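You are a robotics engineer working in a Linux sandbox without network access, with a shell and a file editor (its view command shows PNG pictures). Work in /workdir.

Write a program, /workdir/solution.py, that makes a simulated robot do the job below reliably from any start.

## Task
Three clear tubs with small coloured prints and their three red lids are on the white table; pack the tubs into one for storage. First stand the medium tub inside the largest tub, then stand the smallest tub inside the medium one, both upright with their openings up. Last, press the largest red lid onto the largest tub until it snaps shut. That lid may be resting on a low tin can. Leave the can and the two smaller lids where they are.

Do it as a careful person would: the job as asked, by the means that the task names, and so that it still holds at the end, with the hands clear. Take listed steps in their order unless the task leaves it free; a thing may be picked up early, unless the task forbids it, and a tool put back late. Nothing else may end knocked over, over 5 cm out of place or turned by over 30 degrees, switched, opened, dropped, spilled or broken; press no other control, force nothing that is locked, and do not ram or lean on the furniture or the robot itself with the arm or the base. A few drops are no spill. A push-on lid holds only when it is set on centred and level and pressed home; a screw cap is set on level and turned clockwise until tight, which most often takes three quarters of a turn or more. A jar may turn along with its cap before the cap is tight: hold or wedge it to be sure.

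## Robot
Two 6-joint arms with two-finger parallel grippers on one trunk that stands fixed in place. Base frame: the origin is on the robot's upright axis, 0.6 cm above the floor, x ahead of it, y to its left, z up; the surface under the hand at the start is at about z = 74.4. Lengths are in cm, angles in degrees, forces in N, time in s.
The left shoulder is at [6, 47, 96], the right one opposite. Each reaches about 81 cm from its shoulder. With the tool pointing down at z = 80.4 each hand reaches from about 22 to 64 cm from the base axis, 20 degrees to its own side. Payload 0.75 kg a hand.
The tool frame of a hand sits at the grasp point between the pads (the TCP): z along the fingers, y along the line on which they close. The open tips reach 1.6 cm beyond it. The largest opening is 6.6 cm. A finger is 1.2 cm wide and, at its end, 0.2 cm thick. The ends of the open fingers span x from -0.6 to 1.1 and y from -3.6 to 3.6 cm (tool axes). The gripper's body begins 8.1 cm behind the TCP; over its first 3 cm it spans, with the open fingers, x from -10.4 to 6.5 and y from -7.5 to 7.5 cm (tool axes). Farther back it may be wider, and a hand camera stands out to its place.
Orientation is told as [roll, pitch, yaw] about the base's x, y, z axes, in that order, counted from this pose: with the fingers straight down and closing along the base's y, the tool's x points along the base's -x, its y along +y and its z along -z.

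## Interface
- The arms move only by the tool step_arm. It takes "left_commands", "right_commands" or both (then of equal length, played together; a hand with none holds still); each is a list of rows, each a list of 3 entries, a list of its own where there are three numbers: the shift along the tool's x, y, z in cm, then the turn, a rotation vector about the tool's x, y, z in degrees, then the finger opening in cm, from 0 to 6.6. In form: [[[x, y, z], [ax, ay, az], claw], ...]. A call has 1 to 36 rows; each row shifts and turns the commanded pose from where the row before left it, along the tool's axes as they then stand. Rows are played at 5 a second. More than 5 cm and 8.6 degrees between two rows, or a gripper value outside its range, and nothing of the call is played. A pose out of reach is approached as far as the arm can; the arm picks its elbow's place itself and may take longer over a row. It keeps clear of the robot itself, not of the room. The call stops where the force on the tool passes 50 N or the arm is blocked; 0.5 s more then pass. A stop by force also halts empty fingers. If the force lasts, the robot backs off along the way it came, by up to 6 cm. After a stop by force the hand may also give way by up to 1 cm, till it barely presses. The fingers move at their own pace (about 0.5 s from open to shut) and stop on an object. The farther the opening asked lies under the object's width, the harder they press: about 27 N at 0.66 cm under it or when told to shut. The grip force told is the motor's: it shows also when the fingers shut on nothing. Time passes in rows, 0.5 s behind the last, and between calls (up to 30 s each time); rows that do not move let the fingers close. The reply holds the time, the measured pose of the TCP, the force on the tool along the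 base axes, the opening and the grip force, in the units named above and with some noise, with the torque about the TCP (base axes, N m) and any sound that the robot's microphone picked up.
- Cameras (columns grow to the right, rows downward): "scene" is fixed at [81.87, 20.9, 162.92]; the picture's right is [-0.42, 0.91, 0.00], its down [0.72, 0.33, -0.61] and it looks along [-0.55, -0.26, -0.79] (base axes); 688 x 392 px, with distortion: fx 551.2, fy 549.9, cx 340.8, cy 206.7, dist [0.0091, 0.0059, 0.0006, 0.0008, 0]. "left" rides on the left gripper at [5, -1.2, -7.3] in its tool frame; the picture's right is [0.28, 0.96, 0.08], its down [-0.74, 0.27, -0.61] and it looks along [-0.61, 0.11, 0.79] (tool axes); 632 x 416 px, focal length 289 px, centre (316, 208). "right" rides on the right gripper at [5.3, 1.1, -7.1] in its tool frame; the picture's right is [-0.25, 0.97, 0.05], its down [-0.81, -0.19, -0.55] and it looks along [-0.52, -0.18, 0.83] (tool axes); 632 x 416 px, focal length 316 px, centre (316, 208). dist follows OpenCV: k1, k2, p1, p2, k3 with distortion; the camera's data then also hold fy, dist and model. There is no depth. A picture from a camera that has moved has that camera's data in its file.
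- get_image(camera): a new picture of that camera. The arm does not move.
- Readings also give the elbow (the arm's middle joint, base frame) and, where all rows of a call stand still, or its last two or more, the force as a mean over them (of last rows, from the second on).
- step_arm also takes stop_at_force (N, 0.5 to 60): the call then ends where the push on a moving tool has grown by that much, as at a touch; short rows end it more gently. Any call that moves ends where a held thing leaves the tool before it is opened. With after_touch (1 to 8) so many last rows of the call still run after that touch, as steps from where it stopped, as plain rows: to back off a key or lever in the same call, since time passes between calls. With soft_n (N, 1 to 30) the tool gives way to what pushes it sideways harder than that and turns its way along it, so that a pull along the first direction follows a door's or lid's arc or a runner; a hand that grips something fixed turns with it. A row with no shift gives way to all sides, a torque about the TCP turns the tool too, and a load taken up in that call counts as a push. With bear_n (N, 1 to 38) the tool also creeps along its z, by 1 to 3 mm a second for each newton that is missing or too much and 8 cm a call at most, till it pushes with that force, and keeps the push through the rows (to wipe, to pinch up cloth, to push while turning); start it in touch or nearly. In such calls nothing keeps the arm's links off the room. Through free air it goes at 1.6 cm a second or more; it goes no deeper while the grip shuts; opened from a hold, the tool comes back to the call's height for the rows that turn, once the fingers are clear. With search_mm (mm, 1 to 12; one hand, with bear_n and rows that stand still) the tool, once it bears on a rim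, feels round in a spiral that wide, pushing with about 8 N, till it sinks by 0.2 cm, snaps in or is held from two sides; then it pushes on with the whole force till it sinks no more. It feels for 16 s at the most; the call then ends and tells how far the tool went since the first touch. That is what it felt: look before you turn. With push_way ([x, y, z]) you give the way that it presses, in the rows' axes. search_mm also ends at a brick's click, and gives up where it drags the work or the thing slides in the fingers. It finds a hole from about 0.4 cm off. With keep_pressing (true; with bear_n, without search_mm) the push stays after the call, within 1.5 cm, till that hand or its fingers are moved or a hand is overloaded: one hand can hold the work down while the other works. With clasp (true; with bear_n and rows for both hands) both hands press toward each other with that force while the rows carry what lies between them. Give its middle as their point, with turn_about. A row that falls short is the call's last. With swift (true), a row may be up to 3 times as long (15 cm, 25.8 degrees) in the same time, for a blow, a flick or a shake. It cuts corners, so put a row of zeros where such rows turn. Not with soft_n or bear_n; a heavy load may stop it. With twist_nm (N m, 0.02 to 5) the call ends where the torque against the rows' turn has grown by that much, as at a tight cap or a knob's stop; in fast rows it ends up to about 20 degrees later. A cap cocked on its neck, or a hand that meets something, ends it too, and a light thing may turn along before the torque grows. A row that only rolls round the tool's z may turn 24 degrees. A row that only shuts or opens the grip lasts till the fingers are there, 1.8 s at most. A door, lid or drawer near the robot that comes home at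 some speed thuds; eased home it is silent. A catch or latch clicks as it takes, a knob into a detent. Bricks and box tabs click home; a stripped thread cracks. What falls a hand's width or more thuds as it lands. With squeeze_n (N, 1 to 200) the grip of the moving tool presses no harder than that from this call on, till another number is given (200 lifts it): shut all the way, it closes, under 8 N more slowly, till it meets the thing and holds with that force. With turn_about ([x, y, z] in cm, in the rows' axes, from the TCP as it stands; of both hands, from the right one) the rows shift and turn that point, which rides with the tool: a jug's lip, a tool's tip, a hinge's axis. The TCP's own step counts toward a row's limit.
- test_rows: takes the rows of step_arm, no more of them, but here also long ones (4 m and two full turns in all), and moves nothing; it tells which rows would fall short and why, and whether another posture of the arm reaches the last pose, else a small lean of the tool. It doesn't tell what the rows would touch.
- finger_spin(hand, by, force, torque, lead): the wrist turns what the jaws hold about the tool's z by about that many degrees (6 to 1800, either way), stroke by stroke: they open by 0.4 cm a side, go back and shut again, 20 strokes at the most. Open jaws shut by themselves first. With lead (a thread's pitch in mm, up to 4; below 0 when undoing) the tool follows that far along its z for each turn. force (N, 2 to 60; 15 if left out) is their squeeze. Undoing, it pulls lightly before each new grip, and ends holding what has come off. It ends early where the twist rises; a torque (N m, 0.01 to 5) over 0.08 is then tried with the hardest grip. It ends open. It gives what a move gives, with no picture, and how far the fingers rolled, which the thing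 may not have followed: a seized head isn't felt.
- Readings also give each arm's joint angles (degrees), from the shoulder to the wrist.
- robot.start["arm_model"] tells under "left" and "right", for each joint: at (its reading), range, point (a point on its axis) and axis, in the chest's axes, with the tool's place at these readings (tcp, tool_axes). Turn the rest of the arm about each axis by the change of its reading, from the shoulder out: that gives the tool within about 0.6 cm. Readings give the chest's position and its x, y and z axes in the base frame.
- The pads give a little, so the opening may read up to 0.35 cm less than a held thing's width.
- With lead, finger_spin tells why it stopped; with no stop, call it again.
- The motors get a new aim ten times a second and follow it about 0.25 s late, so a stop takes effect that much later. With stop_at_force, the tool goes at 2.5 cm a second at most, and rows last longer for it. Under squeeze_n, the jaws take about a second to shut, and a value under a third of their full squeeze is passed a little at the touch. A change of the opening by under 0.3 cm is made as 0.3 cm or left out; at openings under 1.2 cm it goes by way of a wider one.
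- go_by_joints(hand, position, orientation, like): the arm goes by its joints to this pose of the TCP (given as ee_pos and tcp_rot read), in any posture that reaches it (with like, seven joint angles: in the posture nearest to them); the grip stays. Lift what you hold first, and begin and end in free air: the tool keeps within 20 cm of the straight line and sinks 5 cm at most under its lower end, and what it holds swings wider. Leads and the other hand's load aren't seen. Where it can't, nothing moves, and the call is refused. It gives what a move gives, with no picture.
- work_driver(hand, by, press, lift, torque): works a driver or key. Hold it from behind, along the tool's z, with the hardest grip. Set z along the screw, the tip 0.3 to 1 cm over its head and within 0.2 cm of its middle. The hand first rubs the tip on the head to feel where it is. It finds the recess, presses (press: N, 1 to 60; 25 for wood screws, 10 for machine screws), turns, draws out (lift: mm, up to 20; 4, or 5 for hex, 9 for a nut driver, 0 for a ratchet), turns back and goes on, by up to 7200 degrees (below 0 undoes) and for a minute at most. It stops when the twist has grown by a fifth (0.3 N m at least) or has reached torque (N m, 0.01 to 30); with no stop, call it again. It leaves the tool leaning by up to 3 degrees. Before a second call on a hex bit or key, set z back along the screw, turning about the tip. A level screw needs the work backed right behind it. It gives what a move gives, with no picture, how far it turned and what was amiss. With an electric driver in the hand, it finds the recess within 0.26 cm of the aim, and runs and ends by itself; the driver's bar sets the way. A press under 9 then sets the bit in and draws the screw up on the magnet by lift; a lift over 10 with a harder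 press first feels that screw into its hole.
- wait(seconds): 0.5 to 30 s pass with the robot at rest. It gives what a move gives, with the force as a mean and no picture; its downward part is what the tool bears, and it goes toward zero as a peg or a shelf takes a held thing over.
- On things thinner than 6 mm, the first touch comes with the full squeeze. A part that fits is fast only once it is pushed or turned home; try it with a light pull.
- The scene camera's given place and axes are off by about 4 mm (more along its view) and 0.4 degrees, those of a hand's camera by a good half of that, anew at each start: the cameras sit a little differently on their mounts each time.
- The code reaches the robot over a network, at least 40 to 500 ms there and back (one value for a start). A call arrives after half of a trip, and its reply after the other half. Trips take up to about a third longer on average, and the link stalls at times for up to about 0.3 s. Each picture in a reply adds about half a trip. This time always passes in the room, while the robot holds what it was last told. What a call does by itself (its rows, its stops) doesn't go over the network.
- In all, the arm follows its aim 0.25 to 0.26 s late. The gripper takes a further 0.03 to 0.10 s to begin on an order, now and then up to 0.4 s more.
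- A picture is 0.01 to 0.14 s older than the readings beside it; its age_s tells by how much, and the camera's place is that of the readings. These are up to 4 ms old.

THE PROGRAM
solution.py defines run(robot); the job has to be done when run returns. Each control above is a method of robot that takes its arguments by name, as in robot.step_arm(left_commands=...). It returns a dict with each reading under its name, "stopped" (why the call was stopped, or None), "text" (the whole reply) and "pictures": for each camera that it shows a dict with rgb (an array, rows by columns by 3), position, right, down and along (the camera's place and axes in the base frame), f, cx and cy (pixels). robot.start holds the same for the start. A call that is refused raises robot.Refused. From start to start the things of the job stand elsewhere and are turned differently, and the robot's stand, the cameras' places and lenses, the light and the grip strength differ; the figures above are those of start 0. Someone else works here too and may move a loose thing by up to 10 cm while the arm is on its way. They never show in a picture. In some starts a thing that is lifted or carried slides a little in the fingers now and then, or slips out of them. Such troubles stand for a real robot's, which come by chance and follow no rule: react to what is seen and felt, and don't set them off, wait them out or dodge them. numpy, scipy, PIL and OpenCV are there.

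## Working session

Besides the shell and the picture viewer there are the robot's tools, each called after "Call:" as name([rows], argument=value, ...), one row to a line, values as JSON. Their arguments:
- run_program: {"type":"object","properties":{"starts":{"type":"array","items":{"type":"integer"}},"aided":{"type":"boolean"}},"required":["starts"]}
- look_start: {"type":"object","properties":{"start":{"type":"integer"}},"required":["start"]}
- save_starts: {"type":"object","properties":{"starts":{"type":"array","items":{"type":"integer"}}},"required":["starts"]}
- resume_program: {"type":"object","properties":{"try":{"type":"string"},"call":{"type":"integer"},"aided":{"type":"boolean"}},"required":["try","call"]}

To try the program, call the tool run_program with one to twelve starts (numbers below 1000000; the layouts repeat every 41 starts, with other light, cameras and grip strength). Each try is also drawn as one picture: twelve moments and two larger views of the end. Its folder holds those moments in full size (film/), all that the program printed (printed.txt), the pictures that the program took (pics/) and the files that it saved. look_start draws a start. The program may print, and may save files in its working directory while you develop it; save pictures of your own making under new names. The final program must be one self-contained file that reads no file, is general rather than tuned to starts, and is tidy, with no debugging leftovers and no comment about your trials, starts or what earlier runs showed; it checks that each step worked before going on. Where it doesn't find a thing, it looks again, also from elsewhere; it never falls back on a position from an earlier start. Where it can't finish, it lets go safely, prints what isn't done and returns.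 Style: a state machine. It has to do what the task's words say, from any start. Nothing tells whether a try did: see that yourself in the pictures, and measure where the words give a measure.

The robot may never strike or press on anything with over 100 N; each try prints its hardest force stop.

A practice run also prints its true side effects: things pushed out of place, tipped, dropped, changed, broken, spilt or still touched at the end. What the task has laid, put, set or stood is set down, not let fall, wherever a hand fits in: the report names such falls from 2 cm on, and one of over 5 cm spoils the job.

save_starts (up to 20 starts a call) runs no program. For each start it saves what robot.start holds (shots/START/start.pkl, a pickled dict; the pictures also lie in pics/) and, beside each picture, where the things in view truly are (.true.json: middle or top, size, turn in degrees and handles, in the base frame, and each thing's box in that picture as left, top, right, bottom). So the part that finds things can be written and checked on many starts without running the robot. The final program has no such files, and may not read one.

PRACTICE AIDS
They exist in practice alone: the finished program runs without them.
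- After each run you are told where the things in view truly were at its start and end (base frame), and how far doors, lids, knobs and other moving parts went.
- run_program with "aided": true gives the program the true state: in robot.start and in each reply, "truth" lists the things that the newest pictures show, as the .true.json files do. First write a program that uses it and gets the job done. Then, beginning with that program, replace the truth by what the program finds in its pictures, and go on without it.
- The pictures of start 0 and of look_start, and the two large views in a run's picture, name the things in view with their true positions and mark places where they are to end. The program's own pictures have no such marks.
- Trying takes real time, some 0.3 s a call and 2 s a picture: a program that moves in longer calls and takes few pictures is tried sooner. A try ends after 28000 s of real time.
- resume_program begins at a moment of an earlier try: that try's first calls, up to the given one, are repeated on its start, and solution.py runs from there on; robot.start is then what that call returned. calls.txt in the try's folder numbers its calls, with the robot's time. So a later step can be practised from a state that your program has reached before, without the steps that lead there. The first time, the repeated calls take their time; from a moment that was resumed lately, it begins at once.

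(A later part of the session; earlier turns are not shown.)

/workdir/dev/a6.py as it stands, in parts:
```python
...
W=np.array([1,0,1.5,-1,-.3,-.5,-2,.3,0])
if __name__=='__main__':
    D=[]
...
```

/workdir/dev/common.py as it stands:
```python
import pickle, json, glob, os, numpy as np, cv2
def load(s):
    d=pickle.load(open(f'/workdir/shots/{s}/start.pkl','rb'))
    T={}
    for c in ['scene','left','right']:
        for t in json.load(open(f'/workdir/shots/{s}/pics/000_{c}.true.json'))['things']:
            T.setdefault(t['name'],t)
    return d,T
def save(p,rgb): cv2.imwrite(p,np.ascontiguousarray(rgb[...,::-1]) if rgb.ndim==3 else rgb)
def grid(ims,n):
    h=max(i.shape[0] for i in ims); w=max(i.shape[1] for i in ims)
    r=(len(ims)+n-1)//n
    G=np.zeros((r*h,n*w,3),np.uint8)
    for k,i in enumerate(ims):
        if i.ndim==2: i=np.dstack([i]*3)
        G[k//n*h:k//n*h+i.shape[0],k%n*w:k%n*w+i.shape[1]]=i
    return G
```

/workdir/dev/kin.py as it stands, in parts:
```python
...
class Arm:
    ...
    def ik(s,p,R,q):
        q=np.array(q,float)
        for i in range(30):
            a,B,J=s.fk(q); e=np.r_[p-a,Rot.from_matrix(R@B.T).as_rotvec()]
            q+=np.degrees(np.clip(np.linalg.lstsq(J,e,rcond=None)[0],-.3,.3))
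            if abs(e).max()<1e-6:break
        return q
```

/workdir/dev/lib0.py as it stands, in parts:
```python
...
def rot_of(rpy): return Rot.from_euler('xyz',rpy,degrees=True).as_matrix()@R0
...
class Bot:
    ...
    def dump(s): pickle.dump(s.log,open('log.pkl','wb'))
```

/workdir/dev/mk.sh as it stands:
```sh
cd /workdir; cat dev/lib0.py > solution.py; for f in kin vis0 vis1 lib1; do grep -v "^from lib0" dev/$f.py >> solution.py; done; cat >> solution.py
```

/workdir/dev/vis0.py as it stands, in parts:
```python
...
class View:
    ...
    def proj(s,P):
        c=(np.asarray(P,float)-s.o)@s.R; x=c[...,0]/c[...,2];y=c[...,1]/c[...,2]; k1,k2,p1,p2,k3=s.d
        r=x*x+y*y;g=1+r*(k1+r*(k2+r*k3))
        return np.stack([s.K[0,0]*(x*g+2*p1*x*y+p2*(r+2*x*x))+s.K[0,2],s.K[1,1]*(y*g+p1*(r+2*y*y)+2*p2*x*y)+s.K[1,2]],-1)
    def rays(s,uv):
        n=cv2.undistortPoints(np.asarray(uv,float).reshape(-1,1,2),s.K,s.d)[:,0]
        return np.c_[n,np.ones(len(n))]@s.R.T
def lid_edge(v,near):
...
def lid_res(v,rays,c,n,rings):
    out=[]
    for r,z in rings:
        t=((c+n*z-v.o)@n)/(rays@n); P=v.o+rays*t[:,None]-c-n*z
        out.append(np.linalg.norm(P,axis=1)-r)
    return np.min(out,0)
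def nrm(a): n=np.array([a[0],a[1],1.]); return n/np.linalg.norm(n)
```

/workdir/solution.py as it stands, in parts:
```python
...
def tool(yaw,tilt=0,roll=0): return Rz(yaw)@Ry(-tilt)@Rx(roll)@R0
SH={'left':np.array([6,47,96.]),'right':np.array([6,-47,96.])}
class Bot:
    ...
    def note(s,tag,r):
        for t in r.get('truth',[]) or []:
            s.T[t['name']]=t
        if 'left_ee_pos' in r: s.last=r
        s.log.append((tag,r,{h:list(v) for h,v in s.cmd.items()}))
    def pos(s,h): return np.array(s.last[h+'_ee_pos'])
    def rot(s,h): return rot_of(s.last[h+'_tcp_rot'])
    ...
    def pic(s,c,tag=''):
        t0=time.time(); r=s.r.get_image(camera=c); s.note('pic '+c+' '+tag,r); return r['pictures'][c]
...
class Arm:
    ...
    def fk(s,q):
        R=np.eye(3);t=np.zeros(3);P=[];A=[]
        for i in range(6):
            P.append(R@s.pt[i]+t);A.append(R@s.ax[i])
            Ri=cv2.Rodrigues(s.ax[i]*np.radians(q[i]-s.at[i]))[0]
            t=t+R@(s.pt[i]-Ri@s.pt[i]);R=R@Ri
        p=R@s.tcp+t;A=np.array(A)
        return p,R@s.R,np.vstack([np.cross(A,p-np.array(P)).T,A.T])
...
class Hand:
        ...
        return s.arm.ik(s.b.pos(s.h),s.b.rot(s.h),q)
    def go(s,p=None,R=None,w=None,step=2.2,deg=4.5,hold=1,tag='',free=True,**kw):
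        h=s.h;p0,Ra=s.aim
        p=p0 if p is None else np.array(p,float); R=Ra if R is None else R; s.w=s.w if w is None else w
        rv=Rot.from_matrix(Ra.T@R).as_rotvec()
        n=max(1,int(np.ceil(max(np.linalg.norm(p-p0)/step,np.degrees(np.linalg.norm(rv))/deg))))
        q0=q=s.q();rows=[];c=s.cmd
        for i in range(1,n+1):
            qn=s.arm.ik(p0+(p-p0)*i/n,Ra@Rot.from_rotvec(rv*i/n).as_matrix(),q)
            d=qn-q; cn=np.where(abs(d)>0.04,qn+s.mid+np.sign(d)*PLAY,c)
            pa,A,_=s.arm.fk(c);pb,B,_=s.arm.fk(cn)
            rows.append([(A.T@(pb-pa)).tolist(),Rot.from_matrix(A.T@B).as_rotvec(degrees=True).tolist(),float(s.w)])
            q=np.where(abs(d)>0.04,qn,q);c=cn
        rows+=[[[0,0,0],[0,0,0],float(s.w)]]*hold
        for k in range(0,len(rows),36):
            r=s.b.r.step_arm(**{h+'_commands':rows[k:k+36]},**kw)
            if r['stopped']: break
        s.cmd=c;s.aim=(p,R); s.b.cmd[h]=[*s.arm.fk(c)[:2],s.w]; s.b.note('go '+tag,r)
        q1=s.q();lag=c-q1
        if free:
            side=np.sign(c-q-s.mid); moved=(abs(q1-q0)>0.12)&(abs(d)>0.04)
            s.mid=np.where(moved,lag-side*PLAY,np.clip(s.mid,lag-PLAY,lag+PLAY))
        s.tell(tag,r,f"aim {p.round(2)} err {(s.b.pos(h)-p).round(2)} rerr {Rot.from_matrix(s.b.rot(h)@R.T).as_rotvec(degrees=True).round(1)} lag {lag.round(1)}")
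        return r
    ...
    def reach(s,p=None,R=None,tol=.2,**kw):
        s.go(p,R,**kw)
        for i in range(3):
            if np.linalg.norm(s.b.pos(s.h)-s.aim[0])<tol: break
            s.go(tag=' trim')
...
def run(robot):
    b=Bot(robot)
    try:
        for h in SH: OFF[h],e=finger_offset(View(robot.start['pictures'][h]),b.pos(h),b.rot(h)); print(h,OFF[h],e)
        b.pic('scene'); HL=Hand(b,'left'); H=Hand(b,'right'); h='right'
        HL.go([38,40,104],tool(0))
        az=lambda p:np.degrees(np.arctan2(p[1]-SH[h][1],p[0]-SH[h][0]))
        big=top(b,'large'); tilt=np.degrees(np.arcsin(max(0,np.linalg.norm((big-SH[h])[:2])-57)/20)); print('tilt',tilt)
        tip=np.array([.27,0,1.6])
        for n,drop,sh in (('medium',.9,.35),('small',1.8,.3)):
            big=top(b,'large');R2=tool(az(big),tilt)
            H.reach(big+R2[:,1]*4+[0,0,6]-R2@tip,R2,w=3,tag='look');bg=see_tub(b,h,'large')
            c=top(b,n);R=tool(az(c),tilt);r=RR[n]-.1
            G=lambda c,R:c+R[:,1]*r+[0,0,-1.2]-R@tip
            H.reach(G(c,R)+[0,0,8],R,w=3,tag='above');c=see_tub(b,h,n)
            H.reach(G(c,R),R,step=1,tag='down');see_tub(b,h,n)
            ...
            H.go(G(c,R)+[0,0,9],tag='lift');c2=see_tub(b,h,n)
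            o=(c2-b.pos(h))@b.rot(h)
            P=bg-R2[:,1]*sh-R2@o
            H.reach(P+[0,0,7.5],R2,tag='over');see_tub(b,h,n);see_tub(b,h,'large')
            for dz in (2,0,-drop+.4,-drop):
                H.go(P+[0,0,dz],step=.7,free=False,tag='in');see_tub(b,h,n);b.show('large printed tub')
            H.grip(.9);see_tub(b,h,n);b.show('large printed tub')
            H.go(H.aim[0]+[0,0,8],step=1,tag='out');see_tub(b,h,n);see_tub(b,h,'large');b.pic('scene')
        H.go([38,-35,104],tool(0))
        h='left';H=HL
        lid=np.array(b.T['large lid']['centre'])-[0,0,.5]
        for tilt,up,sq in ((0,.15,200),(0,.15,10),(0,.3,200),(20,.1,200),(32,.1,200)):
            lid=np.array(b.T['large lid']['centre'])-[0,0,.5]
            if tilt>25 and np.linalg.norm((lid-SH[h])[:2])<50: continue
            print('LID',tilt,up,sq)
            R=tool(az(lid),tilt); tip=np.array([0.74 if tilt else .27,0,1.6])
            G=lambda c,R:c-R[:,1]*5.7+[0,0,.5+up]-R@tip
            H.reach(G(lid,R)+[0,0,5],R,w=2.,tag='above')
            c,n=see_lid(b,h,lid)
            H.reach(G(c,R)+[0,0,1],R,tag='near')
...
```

```bash
cd /workdir; head -32 runs/009_start2/printed.txt | cut -c1-220; cd dev; cat > sheet.py <<'E'
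import sys; from common import *
def sheet(run,sel=None,cams=('left','right'),sc=.75,n=3,out='t.png'):
    fs=[f for f in sorted(glob.glob(f'/workdir/runs/{run}*/pics/*.png')) if any(c in f.split('/')[-1] for c in cams)]
    if sel: fs=[f for f in fs if sel[0]<=int(f.split('/')[-1].split('_')[0])<=sel[1]]
    ims=[]
    for f in fs[:12 if sc>.6 else 24]:
        i=cv2.imread(f)[...,::-1].astype(float);i=np.clip(i*200/np.percentile(i,90),0,255).astype(np.uint8)
        i=cv2.resize(i,None,fx=sc,fy=sc,interpolation=cv2.INTER_AREA);cv2.putText(i,f.split('/')[-1][:-4],(4,i.shape[0]-6),0,.5,(0,255,0));ims.append(i)
    save(out,grid(ims,n))
if __name__=='__main__':
    a=sys.argv;sheet(a[1],(int(a[2]),int(a[3])),a[4].split(',') if len(a)>4 else ('left','right'),*((float(a[5]),int(a[6])) if len(a)>5 else ()))
E
python3 sheet.py 009 1 99 right .55 4
```

```text
left [-0.04261886  0.04493283  0.06604281] 0.0981269512264921
right [0.0922042  0.16127559 0.03986928] 0.3391458707784709
           t=3.9 aim [ 38.  40. 104.] err [-0.01 -0.04 -0.23] rerr [-0.9  0.2 -0.1] lag [ 0.4  0.7  0.1 -0.8 -0.   0.5] F [0.9, -2.2, 7.4] w 6.59 gf 0.0 
tilt 38.19966580173
look       t=8.1 aim [51.93  4.1  89.12] err [ 0.03 -0.02 -0.31] rerr [-0.1  0.7  0.1] lag [ 0.   0.1  0.4 -0.7 -1.1  0.4] F [-14.5, -16.2, 1.1] w 3.01 gf 0.0 
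 trim      t=9.1 aim [51.93  4.1  89.12] err [ 0.02 -0.02 -0.53] rerr [-0.5  0.1  0. ] lag [ 0.3 -2.4  1.5 -0.6 -1.2  0.7] F [16.0, 17.7, -1.9] w 3.01 gf 0.0 
 trim      t=10.1 aim [51.93  4.1  89.12] err [-0.16  0.06 -0.37] rerr [0.  0.3 0.1] lag [-0.1 -2.5  1.2 -0.6 -0.9  0.4] F [20.8, 26.7, -2.6] w 3.01 gf 0.0 
 trim      t=11.2 aim [51.93  4.1  89.12] err [-0.   -0.17  0.02] rerr [-0.4 -0.1 -0.1] lag [-0.1 -2.3  0.  -0.5 -0.5  0.2] F [-0.2, 0.6, -7.7] w 3.01 gf 0.0 
    large [55.72  1.9  81.88] [ 0.6 -0.7] [0.77 0.72 0.42 0.12] tool [ 3.48 -4.06  6.52] [-35.2  -1.2] true [55.3  1.8 81.7] 0 [75.0, 81.8]
above      t=14.3 aim [ 55.51 -18.11  88.72] err [0.04 0.14 0.39] rerr [ 1.  -0.5  0. ] lag [-0.  -1.9  0.5 -1.4 -0.1  1.1] F [16.0, 11.6, -4.0] w 3.01 gf 0.1 
 trim      t=15.3 aim [ 55.51 -18.11  88.72] err [-0.    0.02  0.27] rerr [ 0.  -0.  -0.1] lag [ 0.2  0.3 -0.2 -1.4  0.   1. ] F [-14.1, -10.9, 1.1] w 3.01 gf 0.0 
 trim      t=16.3 aim [ 55.51 -18.11  88.72] err [-0.07  0.01  0.03] rerr [-0.2 -0.1  0.1] lag [-0.1  0.4  0.5 -1.  -0.6  0.4] F [3.7, 2.7, 6.6] w 3.01 gf 0.0 
    medium [ 58.83 -22.36  80.26] [0.2 0.3] [0.78 0.68 0.3  0.1 ] tool [ 4.33 -5.28  7.43] [-35.7  -0. ] true [ 58.2 -21.9  80.5] 0 [75.0, 80.6]
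down       t=19.0 aim [ 56.14 -18.57  80.48] err [-0.08  0.19  0.02] rerr [0.2 0.2 0.5] lag [-0.2  0.4 -0.2 -4.3 -0.6  3.8] F [-14.1, -7.4, 6.0] w 3.01 gf 0.1 
 trim      t=20.0 aim [ 56.14 -18.57  80.48] err [ 0.12 -0.01 -0.02] rerr [-0.  -0.3 -0. ] lag [-0.1  0.3  0.7 -3.  -0.2  2.7] F [0.4, -0.2, 5.6] w 3.01 gf 0.0 
    medium [ 59.32 -22.19  79.94] [-0.3  1.2] [0.62 0.38 0.21 0.09] tool [-0.6  -4.58  1.17] [-35.9   1.1] true [ 58.2 -21.9  80.5] 0 [75.0, 80.6]
grip       t=21.5 [56.36, -18.75, 80.46] F [0.5, 1.9, 7.0] w 0.29 gf 33.1 
   none medium {'name': 'medium printed tub', 'centre': [58.1, -21.8, 77.9], 'size': [9.6, 9.6, 5.6], 'yaw': 112.0, 'tilt': 1, 'foot_top_z': [75.0, 80.7]}
lift       t=23.4 aim [ 56.14 -18.57  89.48] err [ 0.05 -0.19 -0.63] rerr [-0.3  0.5 -0.3] lag [ 0.3 -2.2 -0.1 -2.6 -0.   2.2] F [-1.9, -0.7, -10.0] w 0.26 gf 33.1 
    medium [ 55.64 -20.3   89.72] [ 0.8 -1.6] [0.41 0.53 0.25 0.1 ] tool [ 0.38 -1.16 -1.4 ] [-34.9  -1.8] true [ 57.9 -22.   88.8] 1 [83.2, 89.0]
over       t=26.4 aim [55.97  3.29 88.52] err [ 0.38 -0.34  0.4 ] rerr [-0.6 -0.7 -1.6] lag [ 0.2 -0.2  0.5 -0.2 -0.6 -0.1] F [-24.4, -25.4, -2.0] w 0.26 gf 32.8 
 trim      t=27.4 aim [55.97  3.29 88.52] err [0.03 0.15 0.16] rerr [ 0.3 -0.2  0.1] lag [-0.1 -0.3  1.8 -0.3 -1.2 -0.1] F [3.8, 5.0, 5.7] w 0.26 gf 33.0 
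 trim      t=28.3 aim [55.97  3.29 88.52] err [-0.02 -0.12 -0.55] rerr [-0.6 -0.1  0. ] lag [-0.2 -2.5  1.3 -0.1 -0.9 -0.2] F [-0.7, -1.2, -5.4] w 0.26 gf 33.3 
 trim      t=29.3 aim [55.97  3.29 88.52] err [-0.08  0.03 -0.14] rerr [0.1 0.4 0.1] lag [-0.1 -2.6  0.5 -0.3 -0.7  0. ] F [-5.2, -3.4, -8.2] w 0.26 gf 32.5 
   none medium {'name': 'medium printed tub', 'centre': [58.7, 0.5, 85.4], 'size': [9.6, 9.6, 5.6], 'yaw': 129.0, 'tilt': 2, 'foot_top_z': [82.4, 88.3]}
    large [55.34  1.5  82.29] [ 0.8 -2.3] [0.57 0.94 0.38 0.19] tool [ 5.07 -0.94  3.76] [-34.4  -1.9] true [55.3  1.8 81.7] 0 [75.0, 81.8]
in         t=32.0 aim [55.97  3.29 83.02] err [0.98 0.3  3.6 ] rerr [ 1.5 -4.2  0.9] lag [0.3 1.9 1.4 0.6 0.1 1.4] F [10.0, 9.0, 16.4] w 0.45 gf 33.4 
   none medium {'name': 'medium printed tub', 'centre': [60.1, 0.9, 84.6], 'size': [9.6, 9.6, 5.6], 'yaw': 132.0, 'tilt': 11, 'foot_top_z': [80.7, 88.6]}
   truth large printed tub [56.2, 1.7, 79.5] 14 [74.4, 84.6] -115.0
in         t=33.5 aim [55.97  3.29 81.02] err [0.85 0.81 4.7 ] rerr [ 2.3 -4.6  1.4] lag [ 0.   2.7  1.6  0.4 -0.1  1.8] F [0.5, 0.8, 18.0] w 0.54 gf 32.8 
   none medium {'name': 'medium printed tub', 'centre': [60.1, 1.6, 84.0], 'size': [9.6, 9.6, 5.6], 'yaw': 133.0, 'tilt': 14, 'foot_top_z': [79.7, 88.3]}
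   truth large printed tub [57.0, 1.6, 80.1] 24 [73.8, 86.3] -112.0
```

View /workdir/dev/t.png

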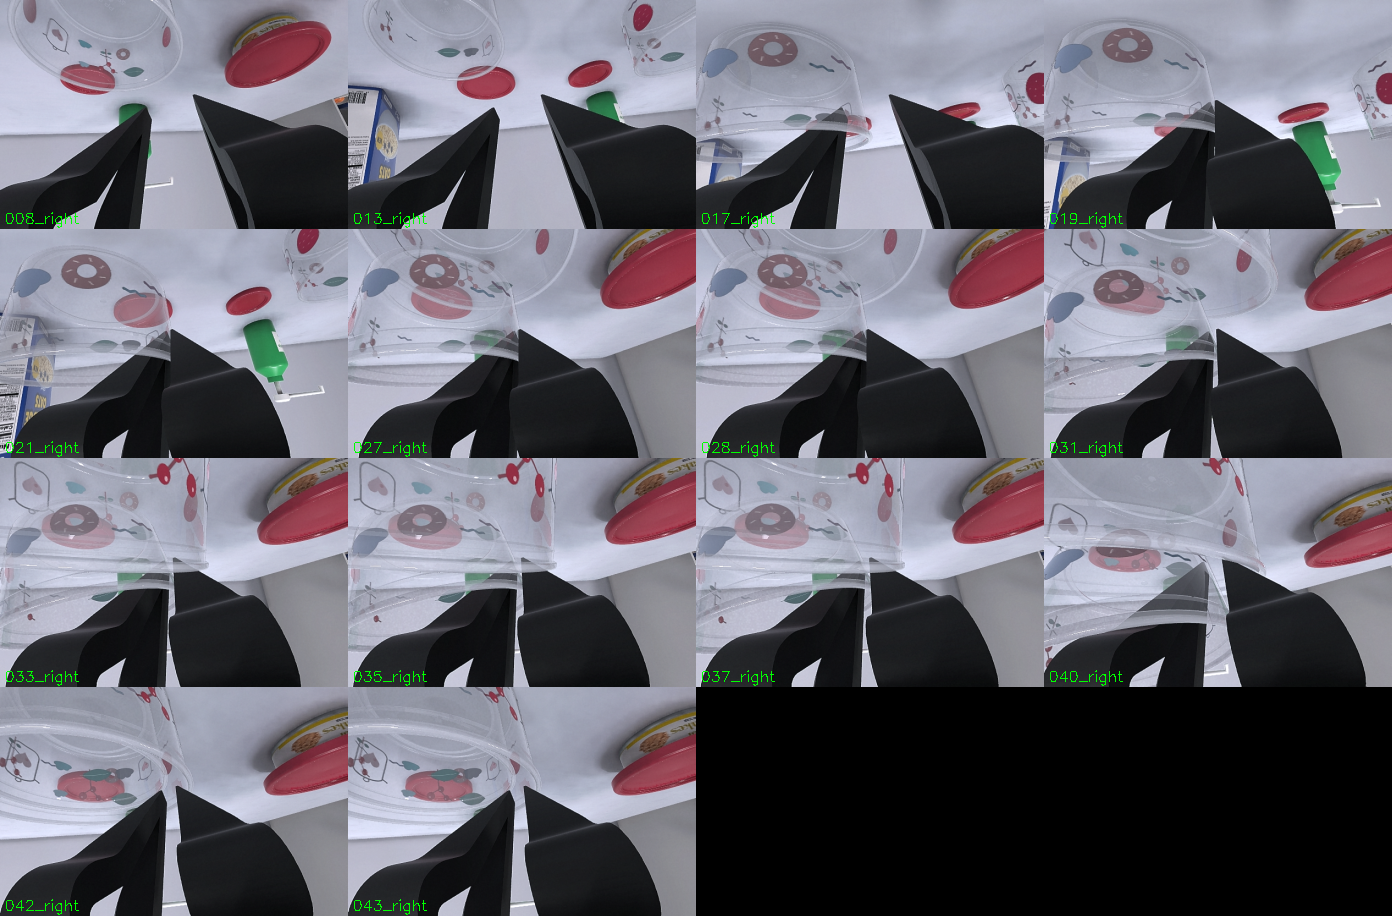

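```bash
cd /workdir; python3 - <<'E'
s=open('solution.py').read()
a=s.index("        HL.go([38,40,104]"); b=s.index("        H.go([38,-35,104]")
s=s[:a]+"        az=lambda p:np.degrees(np.arctan2(p[1]-SH[h][1],p[0]-SH[h][0]))\n"+s[b:]
s=s.replace("""        for tilt,up,sq in""","""        R=tool(az(lid)+30); H.reach(lid-R[:,1]*2-R[:,0]*2+[0,0,9],R,w=6.6,tag='hover'); rng=np.random.default_rng(1); base=H.cmd.copy()
        for i in range(45):
            cn=base+rng.uniform(-1,1,6)*[.6,2,1.2,.9,.9,.9] if i%3==0 else H.cmd+np.sign(H.cmd-prev)*rng.uniform(0,.3,6)
            prev=H.cmd; pa,A,_=H.arm.fk(H.cmd);pb,B,_=H.arm.fk(cn); H.cmd=cn; b.cmd[h]=[pb,B,6.6]
            r=robot.step_arm(left_commands=[[(A.T@(pb-pa)).tolist(),Rot.from_matrix(A.T@B).as_rotvec(degrees=True).tolist(),6.6],[[0,0,0],[0,0,0],6.6]]); b.note('rand',r); b.pic(h,'rand')
        H.aim=(b.pos(h),b.rot(h))
        for tilt,up,sq in""").replace("step=2.2,deg=4.5","step=1.6,deg=3.5")
open('solution.py','w').write(s)
E
```

```text
(no output)
```

Call:
run_program(starts=[2], aided=true)

```text
start 2: the program ran to its end; ended at 138 s after 174 calls; force stops 0; side effects: none; picture: runs/010_start2/film.png
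truly, at the start (base frame, cm): medium printed tub middle [58.2, -21.9, 77.8], turned 113.0 degrees; tub large top [55.3, 1.8, 75.3], turned -117.0 degrees; small printed tub middle [43.0, -11.1, 77.2], turned 163.0 degrees; tub medium top [58.2, -21.9, 75.3], turned 113.0 degrees; large printed tub middle [55.3, 1.8, 78.4], turned -117.0 degrees; large lid middle [53.0, 21.8, 79.0], turned -42.0 degrees; can of tuna middle [53.0, 21.8, 76.9], turned -42.0 degrees
truly, at the end (base frame, cm): medium printed tub middle [58.2, -21.9, 77.8], turned 113.0 degrees; tub large top [55.3, 1.8, 75.3], turned -117.0 degrees; small printed tub middle [43.0, -11.1, 77.2], turned 163.0 degrees; tub medium top [58.2, -21.9, 75.3], turned 113.0 degrees; large printed tub middle [55.3, 1.8, 78.4], turned -117.0 degrees; large lid middle [53.5, 19.7, 79.1], turned -46.0 degrees; can of tuna middle [53.0, 21.6, 76.9], turned -42.0 degrees; small lid middle [70.1, 0.8, 75.5], turned -60.0 degrees; washing-up liquid middle [81.1, 11.2, 82.4], turned -140.0 degrees; washing-up liquid pump middle [80.3, 12.1, 92.9], slid to -0.0 (shut 0.0, open 1.3); kitchen scale tare button middle [30.5, 45.2, 76.9], slid to -0.0 (shut 0.0, open 0.2); medium lid middle [72.9, -18.3, 75.5], turned -36.0 degrees; kitchen scale middle [34.8, 54.5, 75.9], turned -57.0 degrees
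truly, parts that move: washing-up liquid pump slides from 0 (shut) to 13 (open) mm: -0 at the start, -0 to -0 on the way, -0 at the end; kitchen scale tare button slides from 0 (shut) to 2 (open) mm: -0 at the start, -0 to -0 on the way, -0 at the end
7 -0.3  0.3] F [-2.3, 0.0, -9.4] w 1.98 gf 0.0 
   lid left 435 [53.16 19.9  78.75] tilt [-0.2  0.1] res 0.011 tool [1.97 4.33 5.06]
   truth large lid [53.0, 20.3, 79.0] 0 [78.5, 79.5] -41.0
LID 32 0.1 200
above      t=124.0 aim [49.99 15.45 85.85] err [ 0.09 -0.01  0.22] rerr [-0.5 -0.4  0.3] lag [ 0.  -1.7  0.4 -0.8 -0.3  0. ] F [16.4, -11.3, -4.9] w 1.98 gf 0.0 
 trim      t=125.0 aim [49.99 15.45 85.85] err [-0.08  0.02  0.16] rerr [ 0.1 -0.   0.1] lag [-0.1  0.5 -0.6 -0.2  0.  -0.6] F [-12.0, 10.4, 0.1] w 1.98 gf 0.1 
   lid left 475 [53.15 19.85 78.86] tilt [-0.1  0. ] res 0.015 tool [3.24 5.4  6.42]
   truth large lid [53.0, 20.3, 79.0] 0 [78.5, 79.5] -41.0
near       t=126.5 aim [50.14 15.   82.21] err [ 0.06 -0.16  0.27] rerr [-0.2 -0.1 -0.3] lag [ 0.   0.7 -0.4 -1.4 -0.7  0.8] F [-10.4, 9.6, 4.5] w 1.98 gf 0.1 
 trim      t=127.5 aim [50.14 15.   82.21] err [ 0.05 -0.06  0.03] rerr [ 0.  -0.5 -0.1] lag [-0.1  0.7  0.4 -0.4 -0.2 -0. ] F [3.9, -1.8, 6.7] w 1.98 gf 0.0 
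   lid left 430 [53.09 19.77 78.76] tilt [-0.5 -0.5] res 0.027 tool [1.77 5.62 3.02]
   truth large lid [53.0, 20.3, 79.0] 0 [78.5, 79.5] -41.0
down       t=129.4 aim [50.08 14.93 81.11] err [-0.1  -0.03  0.07] rerr [-0.2  0.2 -0.1] lag [ 0.1  0.9  0.2 -1.3 -0.3  0.8] F [4.2, -2.1, 6.7] w 1.98 gf 0.1 
   lid left 564 [53.14 19.84 78.74] tilt [-1.  -0.4] res 0.017 tool [1.02 5.87 2.21]
   truth large lid [53.0, 20.3, 79.0] 0 [78.5, 79.5] -41.0
grip       t=130.9 [49.97, 14.91, 81.15] F [4.2, -2.4, 6.6] w 0.7 gf 33.0 
   lid left 539 [53.53 19.65 78.62] tilt [-2.1 -2.5] res 0.019 tool [0.68 5.89 2.52]
   truth large lid [53.2, 20.0, 79.0] 1 [78.4, 79.7] -45.0
lift       t=132.6 aim [50.08 14.93 83.11] err [-0.22  0.08 -0.8 ] rerr [0.5 1.  0.2] lag [-0.  -2.1 -0.3 -0.3 -0.1 -0.5] F [-1.3, 1.5, -10.0] w 0.7 gf 32.7 
   lid left 477 [53.43 19.76 80.03] tilt [-2.2 -4.7] res 0.016 tool [0.5  5.89 2.35]
   truth large lid [53.1, 20.1, 80.4] 3 [79.4, 81.4] -45.0
back       t=134.3 aim [50.08 14.93 81.21] err [-0.   -0.21  0.66] rerr [-0.8 -0.6 -0.4] lag [-0.2  0.7  0.1 -1.6 -0.   1. ] F [1.6, -3.1, 5.2] w 0.7 gf 32.8 
grip       t=135.7 [50.16, 14.78, 81.89] F [3.1, -2.2, 5.3] w 1.98 gf 0.1 
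up         t=137.6 aim [50.08 14.93 84.11] err [-0.07 -0.01  0.22] rerr [-0.1 -0.  -0.3] lag [-0.2 -1.7 -0.5 -0.8 -0.1  0.2] F [-1.5, 0.4, -10.1] w 1.98 gf 0.0 
   lid left 509 [53.58 19.31 78.96] tilt [ 0.1 -2.4] res 0.020 tool [2.08 5.59 5.03]
   truth large lid [53.5, 19.7, 79.1] 2 [78.3, 79.9] -46.0
```

```bash
cd /workdir; awk '/^LID/{print} /^down/{p=1} /^back/{p=0} p' runs/010_start2/printed.txt | sed 's/rerr.*F \[/F [/; s/t=[0-9.]* //' | cut -c1-130 | head -42; cd dev; cat > a10.py <<'E'
from common import *; from kin import *; from vis0 import *
np.set_printoptions(precision=2,suppress=True,linewidth=200)
L=pickle.load(open('../runs/010_start2/log.pkl','rb'));A=Arm(L[0][1]['arm_model']['left']);h='left'
RINGS=[(6.05,0),(6.0,0.85),(5.85,1.0)];c0=np.array([53,21.8,78.5]);rows=[]
for i,(t,r,c) in enumerate(L):
    if t=='rand':
        q0=np.array(r[h+'_joint angles'])[[0,1,3,4,5,6]];q=A.ik(np.array(r[h+'_ee_pos']),rot_of(r[h+'_tcp_rot']),q0);qc=A.ik(c[h][0],c[h][1],q)
        v=View(L[i+1][1]['pictures'][h]);ry=v.rays(lid_edge(v,v.proj(c0)))
        f=least_squares(lambda x:lid_res(v,ry,x[:3],nrm(x[3:]),RINGS),np.r_[c0,0,0],loss='soft_l1',f_scale=.03)
        rows.append(np.r_[q,qc,f.x[:3]-c0,np.degrees(f.x[3:])])
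R=np.array(rows)
for a,b in zip(R[:24],R[1:25]): print('dc',b[6:12]-a[6:12],'dq',b[:6]-a[:6],'lag',b[6:12]-b[:6],'lid',b[12:15])
lag=R[:,6:12]-R[:,:6];dq=np.diff(R[:,:6],axis=0)
for j in range(6): print(j,[(round(lag[1:,j][m].mean(),2),round(lag[1:,j][m].std(),2),int(m.sum())) for m in (dq[:,j]>.08,dq[:,j]<-.08)])
print(R[:,12:].std(0))
E
python3 a10.py | sed 's/np.float64//g'
```

```text
LID 0 0.15 200
down       aim [50.84 16.31 80.8 ] err [ 0.22 -0.22  0.08] F [2.8, -3.1, 5.8] w 2.05 gf 0.0 
   lid left 604 [53.27 21.47 78.54] tilt [0.  1.6] res 0.014 tool [0.66 5.78 2.32]
   truth large lid [53.0, 21.8, 79.0] 0 [78.5, 79.5] -42.0
grip       [51.04, 16.1, 80.79] F [5.1, -4.7, 5.6] w 0.67 gf 32.7 
   lid left 518 [53.44 21.27 78.75] tilt [-0.6 -0. ] res 0.014 tool [0.38 5.69 2.02]
   truth large lid [53.2, 21.6, 79.1] 2 [78.4, 79.9] -45.0
lift       aim [50.84 16.31 82.8 ] err [ 0.25 -0.02 -0.53] F [9.8, -6.1, -7.2] w 0.67 gf 33.1 
   lid left 520 [53.46 21.51 80.26] tilt [-0.8 -1. ] res 0.013 tool [0.37 5.71 2.04]
   truth large lid [53.2, 21.8, 80.6] 3 [79.8, 81.5] -44.0
LID 0 0.15 10
down       aim [50.62 16.38 80.84] err [ 0.2  -0.08 -0.05] F [5.6, -2.4, 5.8] w 1.98 gf 0.0 
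   lid left 602 [53.09 21.57 78.55] tilt [-0.1  1.5] res 0.016 tool [0.49 5.72 2.24]
   truth large lid [52.8, 21.9, 79.0] 0 [78.5, 79.5] -44.0
grip       [50.73, 16.34, 80.56] F [-1.9, 2.3, 3.9] w 0.7 gf 25.4 
   lid left 505 [53.06 21.6  79.08] tilt [-1.7 -5.4] res 0.015 tool [0.41 5.72 1.51]
   truth large lid [52.8, 21.9, 79.5] 7 [78.0, 81.0] -44.0
lift       aim [50.62 16.38 82.84] err [-0.12  0.03 -0.96] F [-1.9, 1.6, -9.4] w 0.7 gf 25.6 
   lid left 485 [52.84 21.66 80.42] tilt [-1.3 -6.1] res 0.013 tool [0.4  5.73 1.47]
   truth large lid [52.6, 21.9, 80.9] 7 [79.3, 82.4] -45.0
LID 0 0.3 200
down       aim [50.84 16.29 80.95] err [-0.11  0.07 -0.25] F [-1.7, 0.6, 4.9] w 2.02 gf 0.0 
   lid left 584 [53.29 21.45 78.55] tilt [0.  1.5] res 0.016 tool [0.11 5.69 2.17]
   truth large lid [53.1, 21.8, 79.0] 0 [78.5, 79.5] -44.0
grip       [50.73, 16.37, 80.68] F [-11.1, 7.1, 4.5] w 0.7 gf 33.2 
   lid left 512 [53.28 21.46 78.62] tilt [0.  1.9] res 0.018 tool [0.13 5.69 2.08]
   truth large lid [53.1, 21.8, 79.0] 0 [78.5, 79.5] -44.0
lift       aim [50.84 16.29 82.95] err [-0.33  0.16 -1.04] F [-2.2, 0.4, -9.2] w 0.7 gf 32.8 
   lid left 505 [53.03 21.53 79.83] tilt [0.7 1.5] res 0.015 tool [0.1  5.66 2.09]
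   truth large lid [52.8, 21.9, 80.2] 1 [79.6, 80.8] -44.0
LID 20 0.1 200
down       aim [51.13 16.01 81.11] err [ 0.1  -0.08  0.18] F [4.3, -2.4, 5.6] w 2.02 gf 0.0 
   lid left 469 [53.64 21.1  78.75] tilt [-0.6  0.8] res 0.015 tool [1.23 5.68 2.28]
   truth large lid [53.5, 21.5, 79.0] 0 [78.5, 79.5] -45.0
grip       [51.21, 15.91, 81.25] F [4.4, -1.7, 5.8] w 0.0 gf 25.0 
   lid left 510 [53.1  19.89 78.9 ] tilt [0.4 1.9] res 0.013 tool [1.06 4.39 2.13]
   truth large lid [53.0, 20.3, 79.0] 0 [78.5, 79.5] -41.0
lift       aim [51.13 16.01 83.11] err [-0.15  0.1  -0.55] F [-2.1, 0.2, -8.9] w 0.0 gf 25.0 
   lid left 480 [53.14 19.9  78.86] tilt [0.5 1.3] res 0.016 tool [1.14 4.35 3.55]
   truth large lid [53.0, 20.3, 79.0] 0 [78.5, 79.5] -41.0
LID 32 0.1 200
down       aim [50.08 14.93 81.11] err [-0.1  -0.03  0.07] F [4.2, -2.1, 6.7] w 1.98 gf 0.1 
dc [ 0.25  0.12 -0.16  0.01 -0.23 -0.16] dq [-0.02 -0.02  0.    0.24 -0.58 -0.27] lag [ 0.11 -0.27 -0.3  -0.49  0.27  0.03] lid [ 0.36 -0.29 -0.02]
dc [ 0.1   0.24 -0.09  0.14 -0.04 -0.12] dq [ 0.    0.02 -0.02  0.32 -0.06 -0.24] lag [ 0.21 -0.06 -0.37 -0.67  0.29  0.15] lid [ 0.46 -0.29 -0.05]
dc [-0.72 -3.11  1.71 -1.35  0.58  1.29] dq [-0.35 -0.97  1.25 -1.33  0.48  0.94] lag [-0.15 -2.2   0.09 -0.69  0.39  0.5 ] lid [ 0.32 -0.32  0.01]
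dc [-0.29 -0.22  0.16 -0.08  0.05  0.29] dq [-0.3   0.07 -0.11 -0.11  0.45  0.42] lag [-0.14 -2.48  0.36 -0.67 -0.01  0.37] lid [ 0.27 -0.31  0.02]
dc [-0.15 -0.03  0.19 -0.23  0.18  0.28] dq [-0.24 -0.03 -0.1   0.    0.72  0.36] lag [-0.06 -2.48  0.65 -0.9  -0.55  0.28] lid [ 0.47 -0.28  0.04]
dc [ 0.25  1.32 -1.05 -0.08  0.05 -0.8 ] dq [-0.03 -0.11  0.18 -0.32 -0.59 -0.19] lag [ 0.22 -1.06 -0.58 -0.66  0.09 -0.33] lid [ 0.27 -0.3   0.01]
dc [ 0.18  0.08 -0.25 -0.15  0.15 -0.23] dq [ 0.1  -0.04 -0.36  0.08  0.13 -0.62] lag [ 0.3  -0.94 -0.47 -0.89  0.12  0.06] lid [ 0.29 -0.28  0.01]
dc [ 0.04  0.25 -0.2  -0.24  0.06 -0.24] dq [ 0.03 -0.02 -0.53 -0.24  0.34 -0.14] lag [ 0.31 -0.67 -0.15 -0.89 -0.17 -0.04] lid [ 0.34 -0.28  0.03]
dc [-0.04 -2.11  1.41  1.83  0.21 -0.22] dq [ 0.03 -0.77  1.23  1.35  0.03 -0.33] lag [ 0.24 -2.01  0.03 -0.41  0.01  0.07] lid [ 0.52 -0.28  0.02]
dc [-0.08 -0.    0.19  0.22  0.25 -0.08] dq [ 0.01  0.04 -0.05  0.27  0.67 -0.01] lag [ 0.15 -2.05  0.27 -0.46 -0.4  -0.  ] lid [ 0.38 -0.29  0.01]
dc [-0.06 -0.19  0.24  0.29  0.05 -0.14] dq [ 0.01  0.01 -0.03 -0.    0.01  0.01] lag [ 0.07 -2.26  0.54 -0.18 -0.37 -0.16] lid [ 0.39 -0.3   0.02]
dc [ 0.99  1.56 -1.07 -2.01 -0.66  1.03] dq [ 0.8  -0.03 -0.62 -1.43 -0.37  0.35] lag [ 0.27 -0.67  0.09 -0.76 -0.66  0.53] lid [ 0.35 -0.31  0.  ]
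dc [ 0.25  0.27 -0.2  -0.07 -0.23  0.06] dq [ 0.27 -0.02 -0.21 -0.13 -0.16  0.28] lag [ 0.25 -0.39  0.1  -0.71 -0.72  0.31] lid [ 0.36 -0.33  0.02]
dc [ 0.25  0.02 -0.25 -0.05 -0.11  0.1 ] dq [ 0.28 -0.11  0.19 -0.1  -1.2   0.28] lag [ 0.22 -0.26 -0.34 -0.65  0.36  0.13] lid [ 0.34 -0.31  0.  ]
dc [-0.74 -1.26 -0.02  0.09 -0.4  -1.05] dq [-0.43  0.12 -0.3  -0.05  0.22 -0.92] lag [-0.09 -1.64 -0.06 -0.52 -0.26 -0.  ] lid [ 0.31 -0.3   0.02]
dc [-0.03 -0.19 -0.11  0.22 -0.2  -0.13] dq [-0.04 -0.07  0.13  0.16 -0.39 -0.06] lag [-0.08 -1.76 -0.31 -0.46 -0.06 -0.07] lid [ 0.3  -0.29  0.02]
dc [-0.26 -0.19 -0.24  0.1  -0.16 -0.06] dq [-0.34  0.05 -0.28  0.14  0.04 -0.26] lag [-0.   -2.   -0.27 -0.5  -0.27  0.14] lid [ 0.31 -0.28  0.02]
dc [ 0.66  0.64  0.02 -0.2   0.35  0.8 ] dq [ 0.46  0.03 -0.06 -0.02  0.03  0.36] lag [ 0.19 -1.4  -0.19 -0.68  0.05  0.58] lid [ 0.31 -0.32  0.03]
dc [ 0.21  0.04  0.11 -0.13  0.2   0.14] dq [ 0.32 -0.    0.11 -0.26  0.27  0.36] lag [ 0.08 -1.35 -0.18 -0.54 -0.02  0.35] lid [ 0.35 -0.3   0.02]
dc [ 0.18  0.25  0.22 -0.11  0.13  0.11] dq [ 0.01 -0.07  0.13  0.06  0.03 -0.09] lag [ 0.25 -1.03 -0.09 -0.71  0.09  0.56] lid [ 0.33 -0.3   0.02]
dc [-1.45 -0.45 -0.27  0.67 -0.23 -0.58] dq [-0.98 -0.09 -0.08  0.34 -0.03  0.07] lag [-0.22 -1.4  -0.27 -0.38 -0.12 -0.09] lid [ 0.33 -0.27  0.02]
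dc [-0.29 -0.23 -0.24  0.23 -0.18 -0.28] dq [-0.39  0.06 -0.27  0.25 -0.39 -0.43] lag [-0.12 -1.69 -0.24 -0.4   0.1   0.07] lid [ 0.3  -0.27  0.03]
dc [-0.21 -0.15 -0.02  0.15 -0.06 -0.04] dq [-0.27  0.02 -0.25  0.41  0.34 -0.02] lag [-0.06 -1.86 -0.01 -0.67 -0.3   0.04] lid [ 0.36 -0.27  0.02]
dc [ 0.97  2.71  0.29  0.44  0.63 -0.45] dq [ 0.56 -0.08  0.92  0.48 -0.28 -0.69] lag [ 0.35  0.93 -0.65 -0.7   0.6   0.28] lid [ 0.34 -0.29 -0.  ]
0 [((0.2), (0.1), 11), ((-0.1), (0.06), 14)]
1 [((-0.32), (0.8), 4), ((-0.94), (1.07), 10)]
2 [((-0.13), (0.27), 15), ((0.06), (0.31), 19)]
3 [((-0.52), (0.1), 18), ((-0.67), (0.09), 13)]
4 [((-0.15), (0.3), 16), ((-0.09), (0.35), 16)]
5 [((0.38), (0.16), 17), ((0.01), (0.22), 17)]
[0.06 0.02 0.02 1.47 0.19]
```

```bash
cd /workdir/dev; cat > a11.py <<'E'
from common import *; from vis0 import *
LAY={}
for s in range(120):
    d,T=load(s)
    for n,t in T.items():
        if 'centre' in t and 'size' in t: LAY.setdefault(s%41,{}).setdefault(n,t)
pickle.dump(LAY,open('lay.pkl','wb'))
for k,T in LAY.items():
    o=[]
    for n,t in T.items():
        if t['size'][2]>8:
            for m in ('large printed tub','medium printed tub','small printed tub','large lid'):
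                if m in T:
                    d=np.array(t['centre'][:2])-T[m]['centre'][:2]
                    if np.hypot(*d)<24: o.append(f"{n.split()[-1]}-{m[0]+m[-3:]} {np.hypot(*d):.0f}")
    if o or 'large lid' not in T: print(k,o,'large lid' in T)
ims=[]
for s in (1,5,6,7,9,11,15,25,27,32,35,39):
    d,T=load(s);v=View(d['pictures']['scene']);f=cv2.GaussianBlur(v.rgb.astype(np.float32),(0,0),1.5)+8
    c=np.log(f[...,2])-np.log(f[...,:2].mean(2));u=v.proj(T['large printed tub']['centre']).astype(int)
    c-=np.median(c[max(0,u[1]-50):u[1]+50,max(0,u[0]-50):u[0]+50])
    ims+=[cv2.resize(i,None,fx=.5,fy=.5,interpolation=cv2.INTER_AREA) for i in (v.rgb,np.clip(128-c*1000,0,255).astype(np.uint8))]
save('t.png',grid(ims,4))
E
python3 a11.py
```

```text
1 ['funnel-llid 19'] True
5 ['liquid-ltub 18', 'liquid-mtub 20'] True
7 [] False
9 [] False
11 ['liquid-mtub 24', 'roll-mtub 23'] True
14 ['funnel-llid 16'] True
17 ['liquid-llid 16'] True
20 ['roll-ltub 21'] True
25 ['box-ltub 22'] True
27 ['liquid-llid 20'] True
29 ['liquid-ltub 21'] True
30 ['box-mtub 20'] True
31 ['box-mtub 19'] True
32 ['roll-stub 23', 'roll-llid 22'] True
34 ['roll-llid 17'] True
35 ['funnel-ltub 24'] True
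37 ['roll-llid 20', 'liquid-mtub 19'] True
38 ['box-mtub 23'] True
```

View /workdir/dev/t.png

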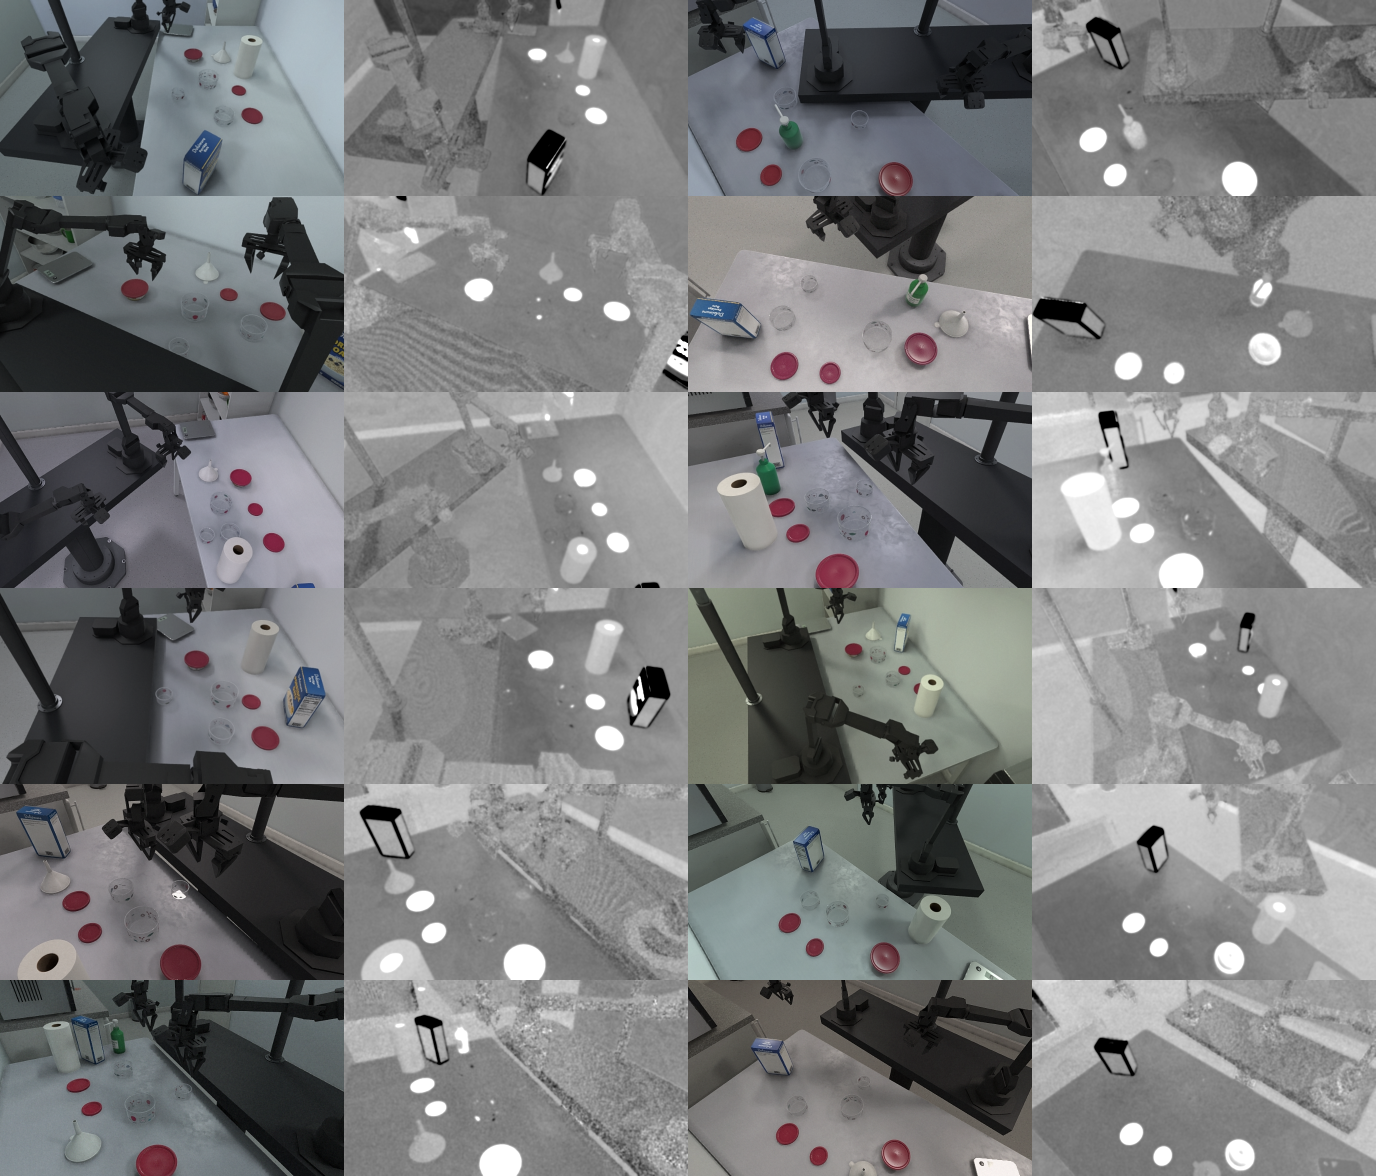

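```bash
cd /workdir/dev; cat > a12.py <<'E'
from common import *; from vis0 import *
def tri(obs):
    A=np.zeros((3,3));b=np.zeros(3)
    for s,u in obs:
        v=View(load(s)[0]['pictures']['scene']);d=v.rays([u])[0];d/=np.linalg.norm(d);M=np.eye(3)-np.outer(d,d);A+=M;b+=M@v.o
    return np.linalg.solve(A,b).round(1)
print('top FR',tri([(0,(124,90)),(2,(234,46)),(5,(222,190)),(12,(268,58)),(16,(201,50)),(14,(258,36))]))
print('bot FR',tri([(0,(132,112)),(2,(237,66)),(5,(214,205)),(12,(270,80)),(16,(207,73)),(14,(261,58))]))
ims=[]
for s in (5,10,13,17):
    v=View(load(s)[0]['pictures']['scene']);im=np.clip(v.rgb*1.8,0,255).astype(np.uint8)
    for z in (83.5,88.3):
        cv2.polylines(im,[v.proj([[18,-58,z],[18,58,z],[-18,58,z],[-18,-58,z]]).astype(np.int32)],True,(255,255,0))
    ims.append(im)
save('t.png',grid(ims,2))
E
python3 a12.py
```

```text
top FR [ 16.8 -60.7  83. ]
bot FR [ 14.7 -63.8  74.1]
```

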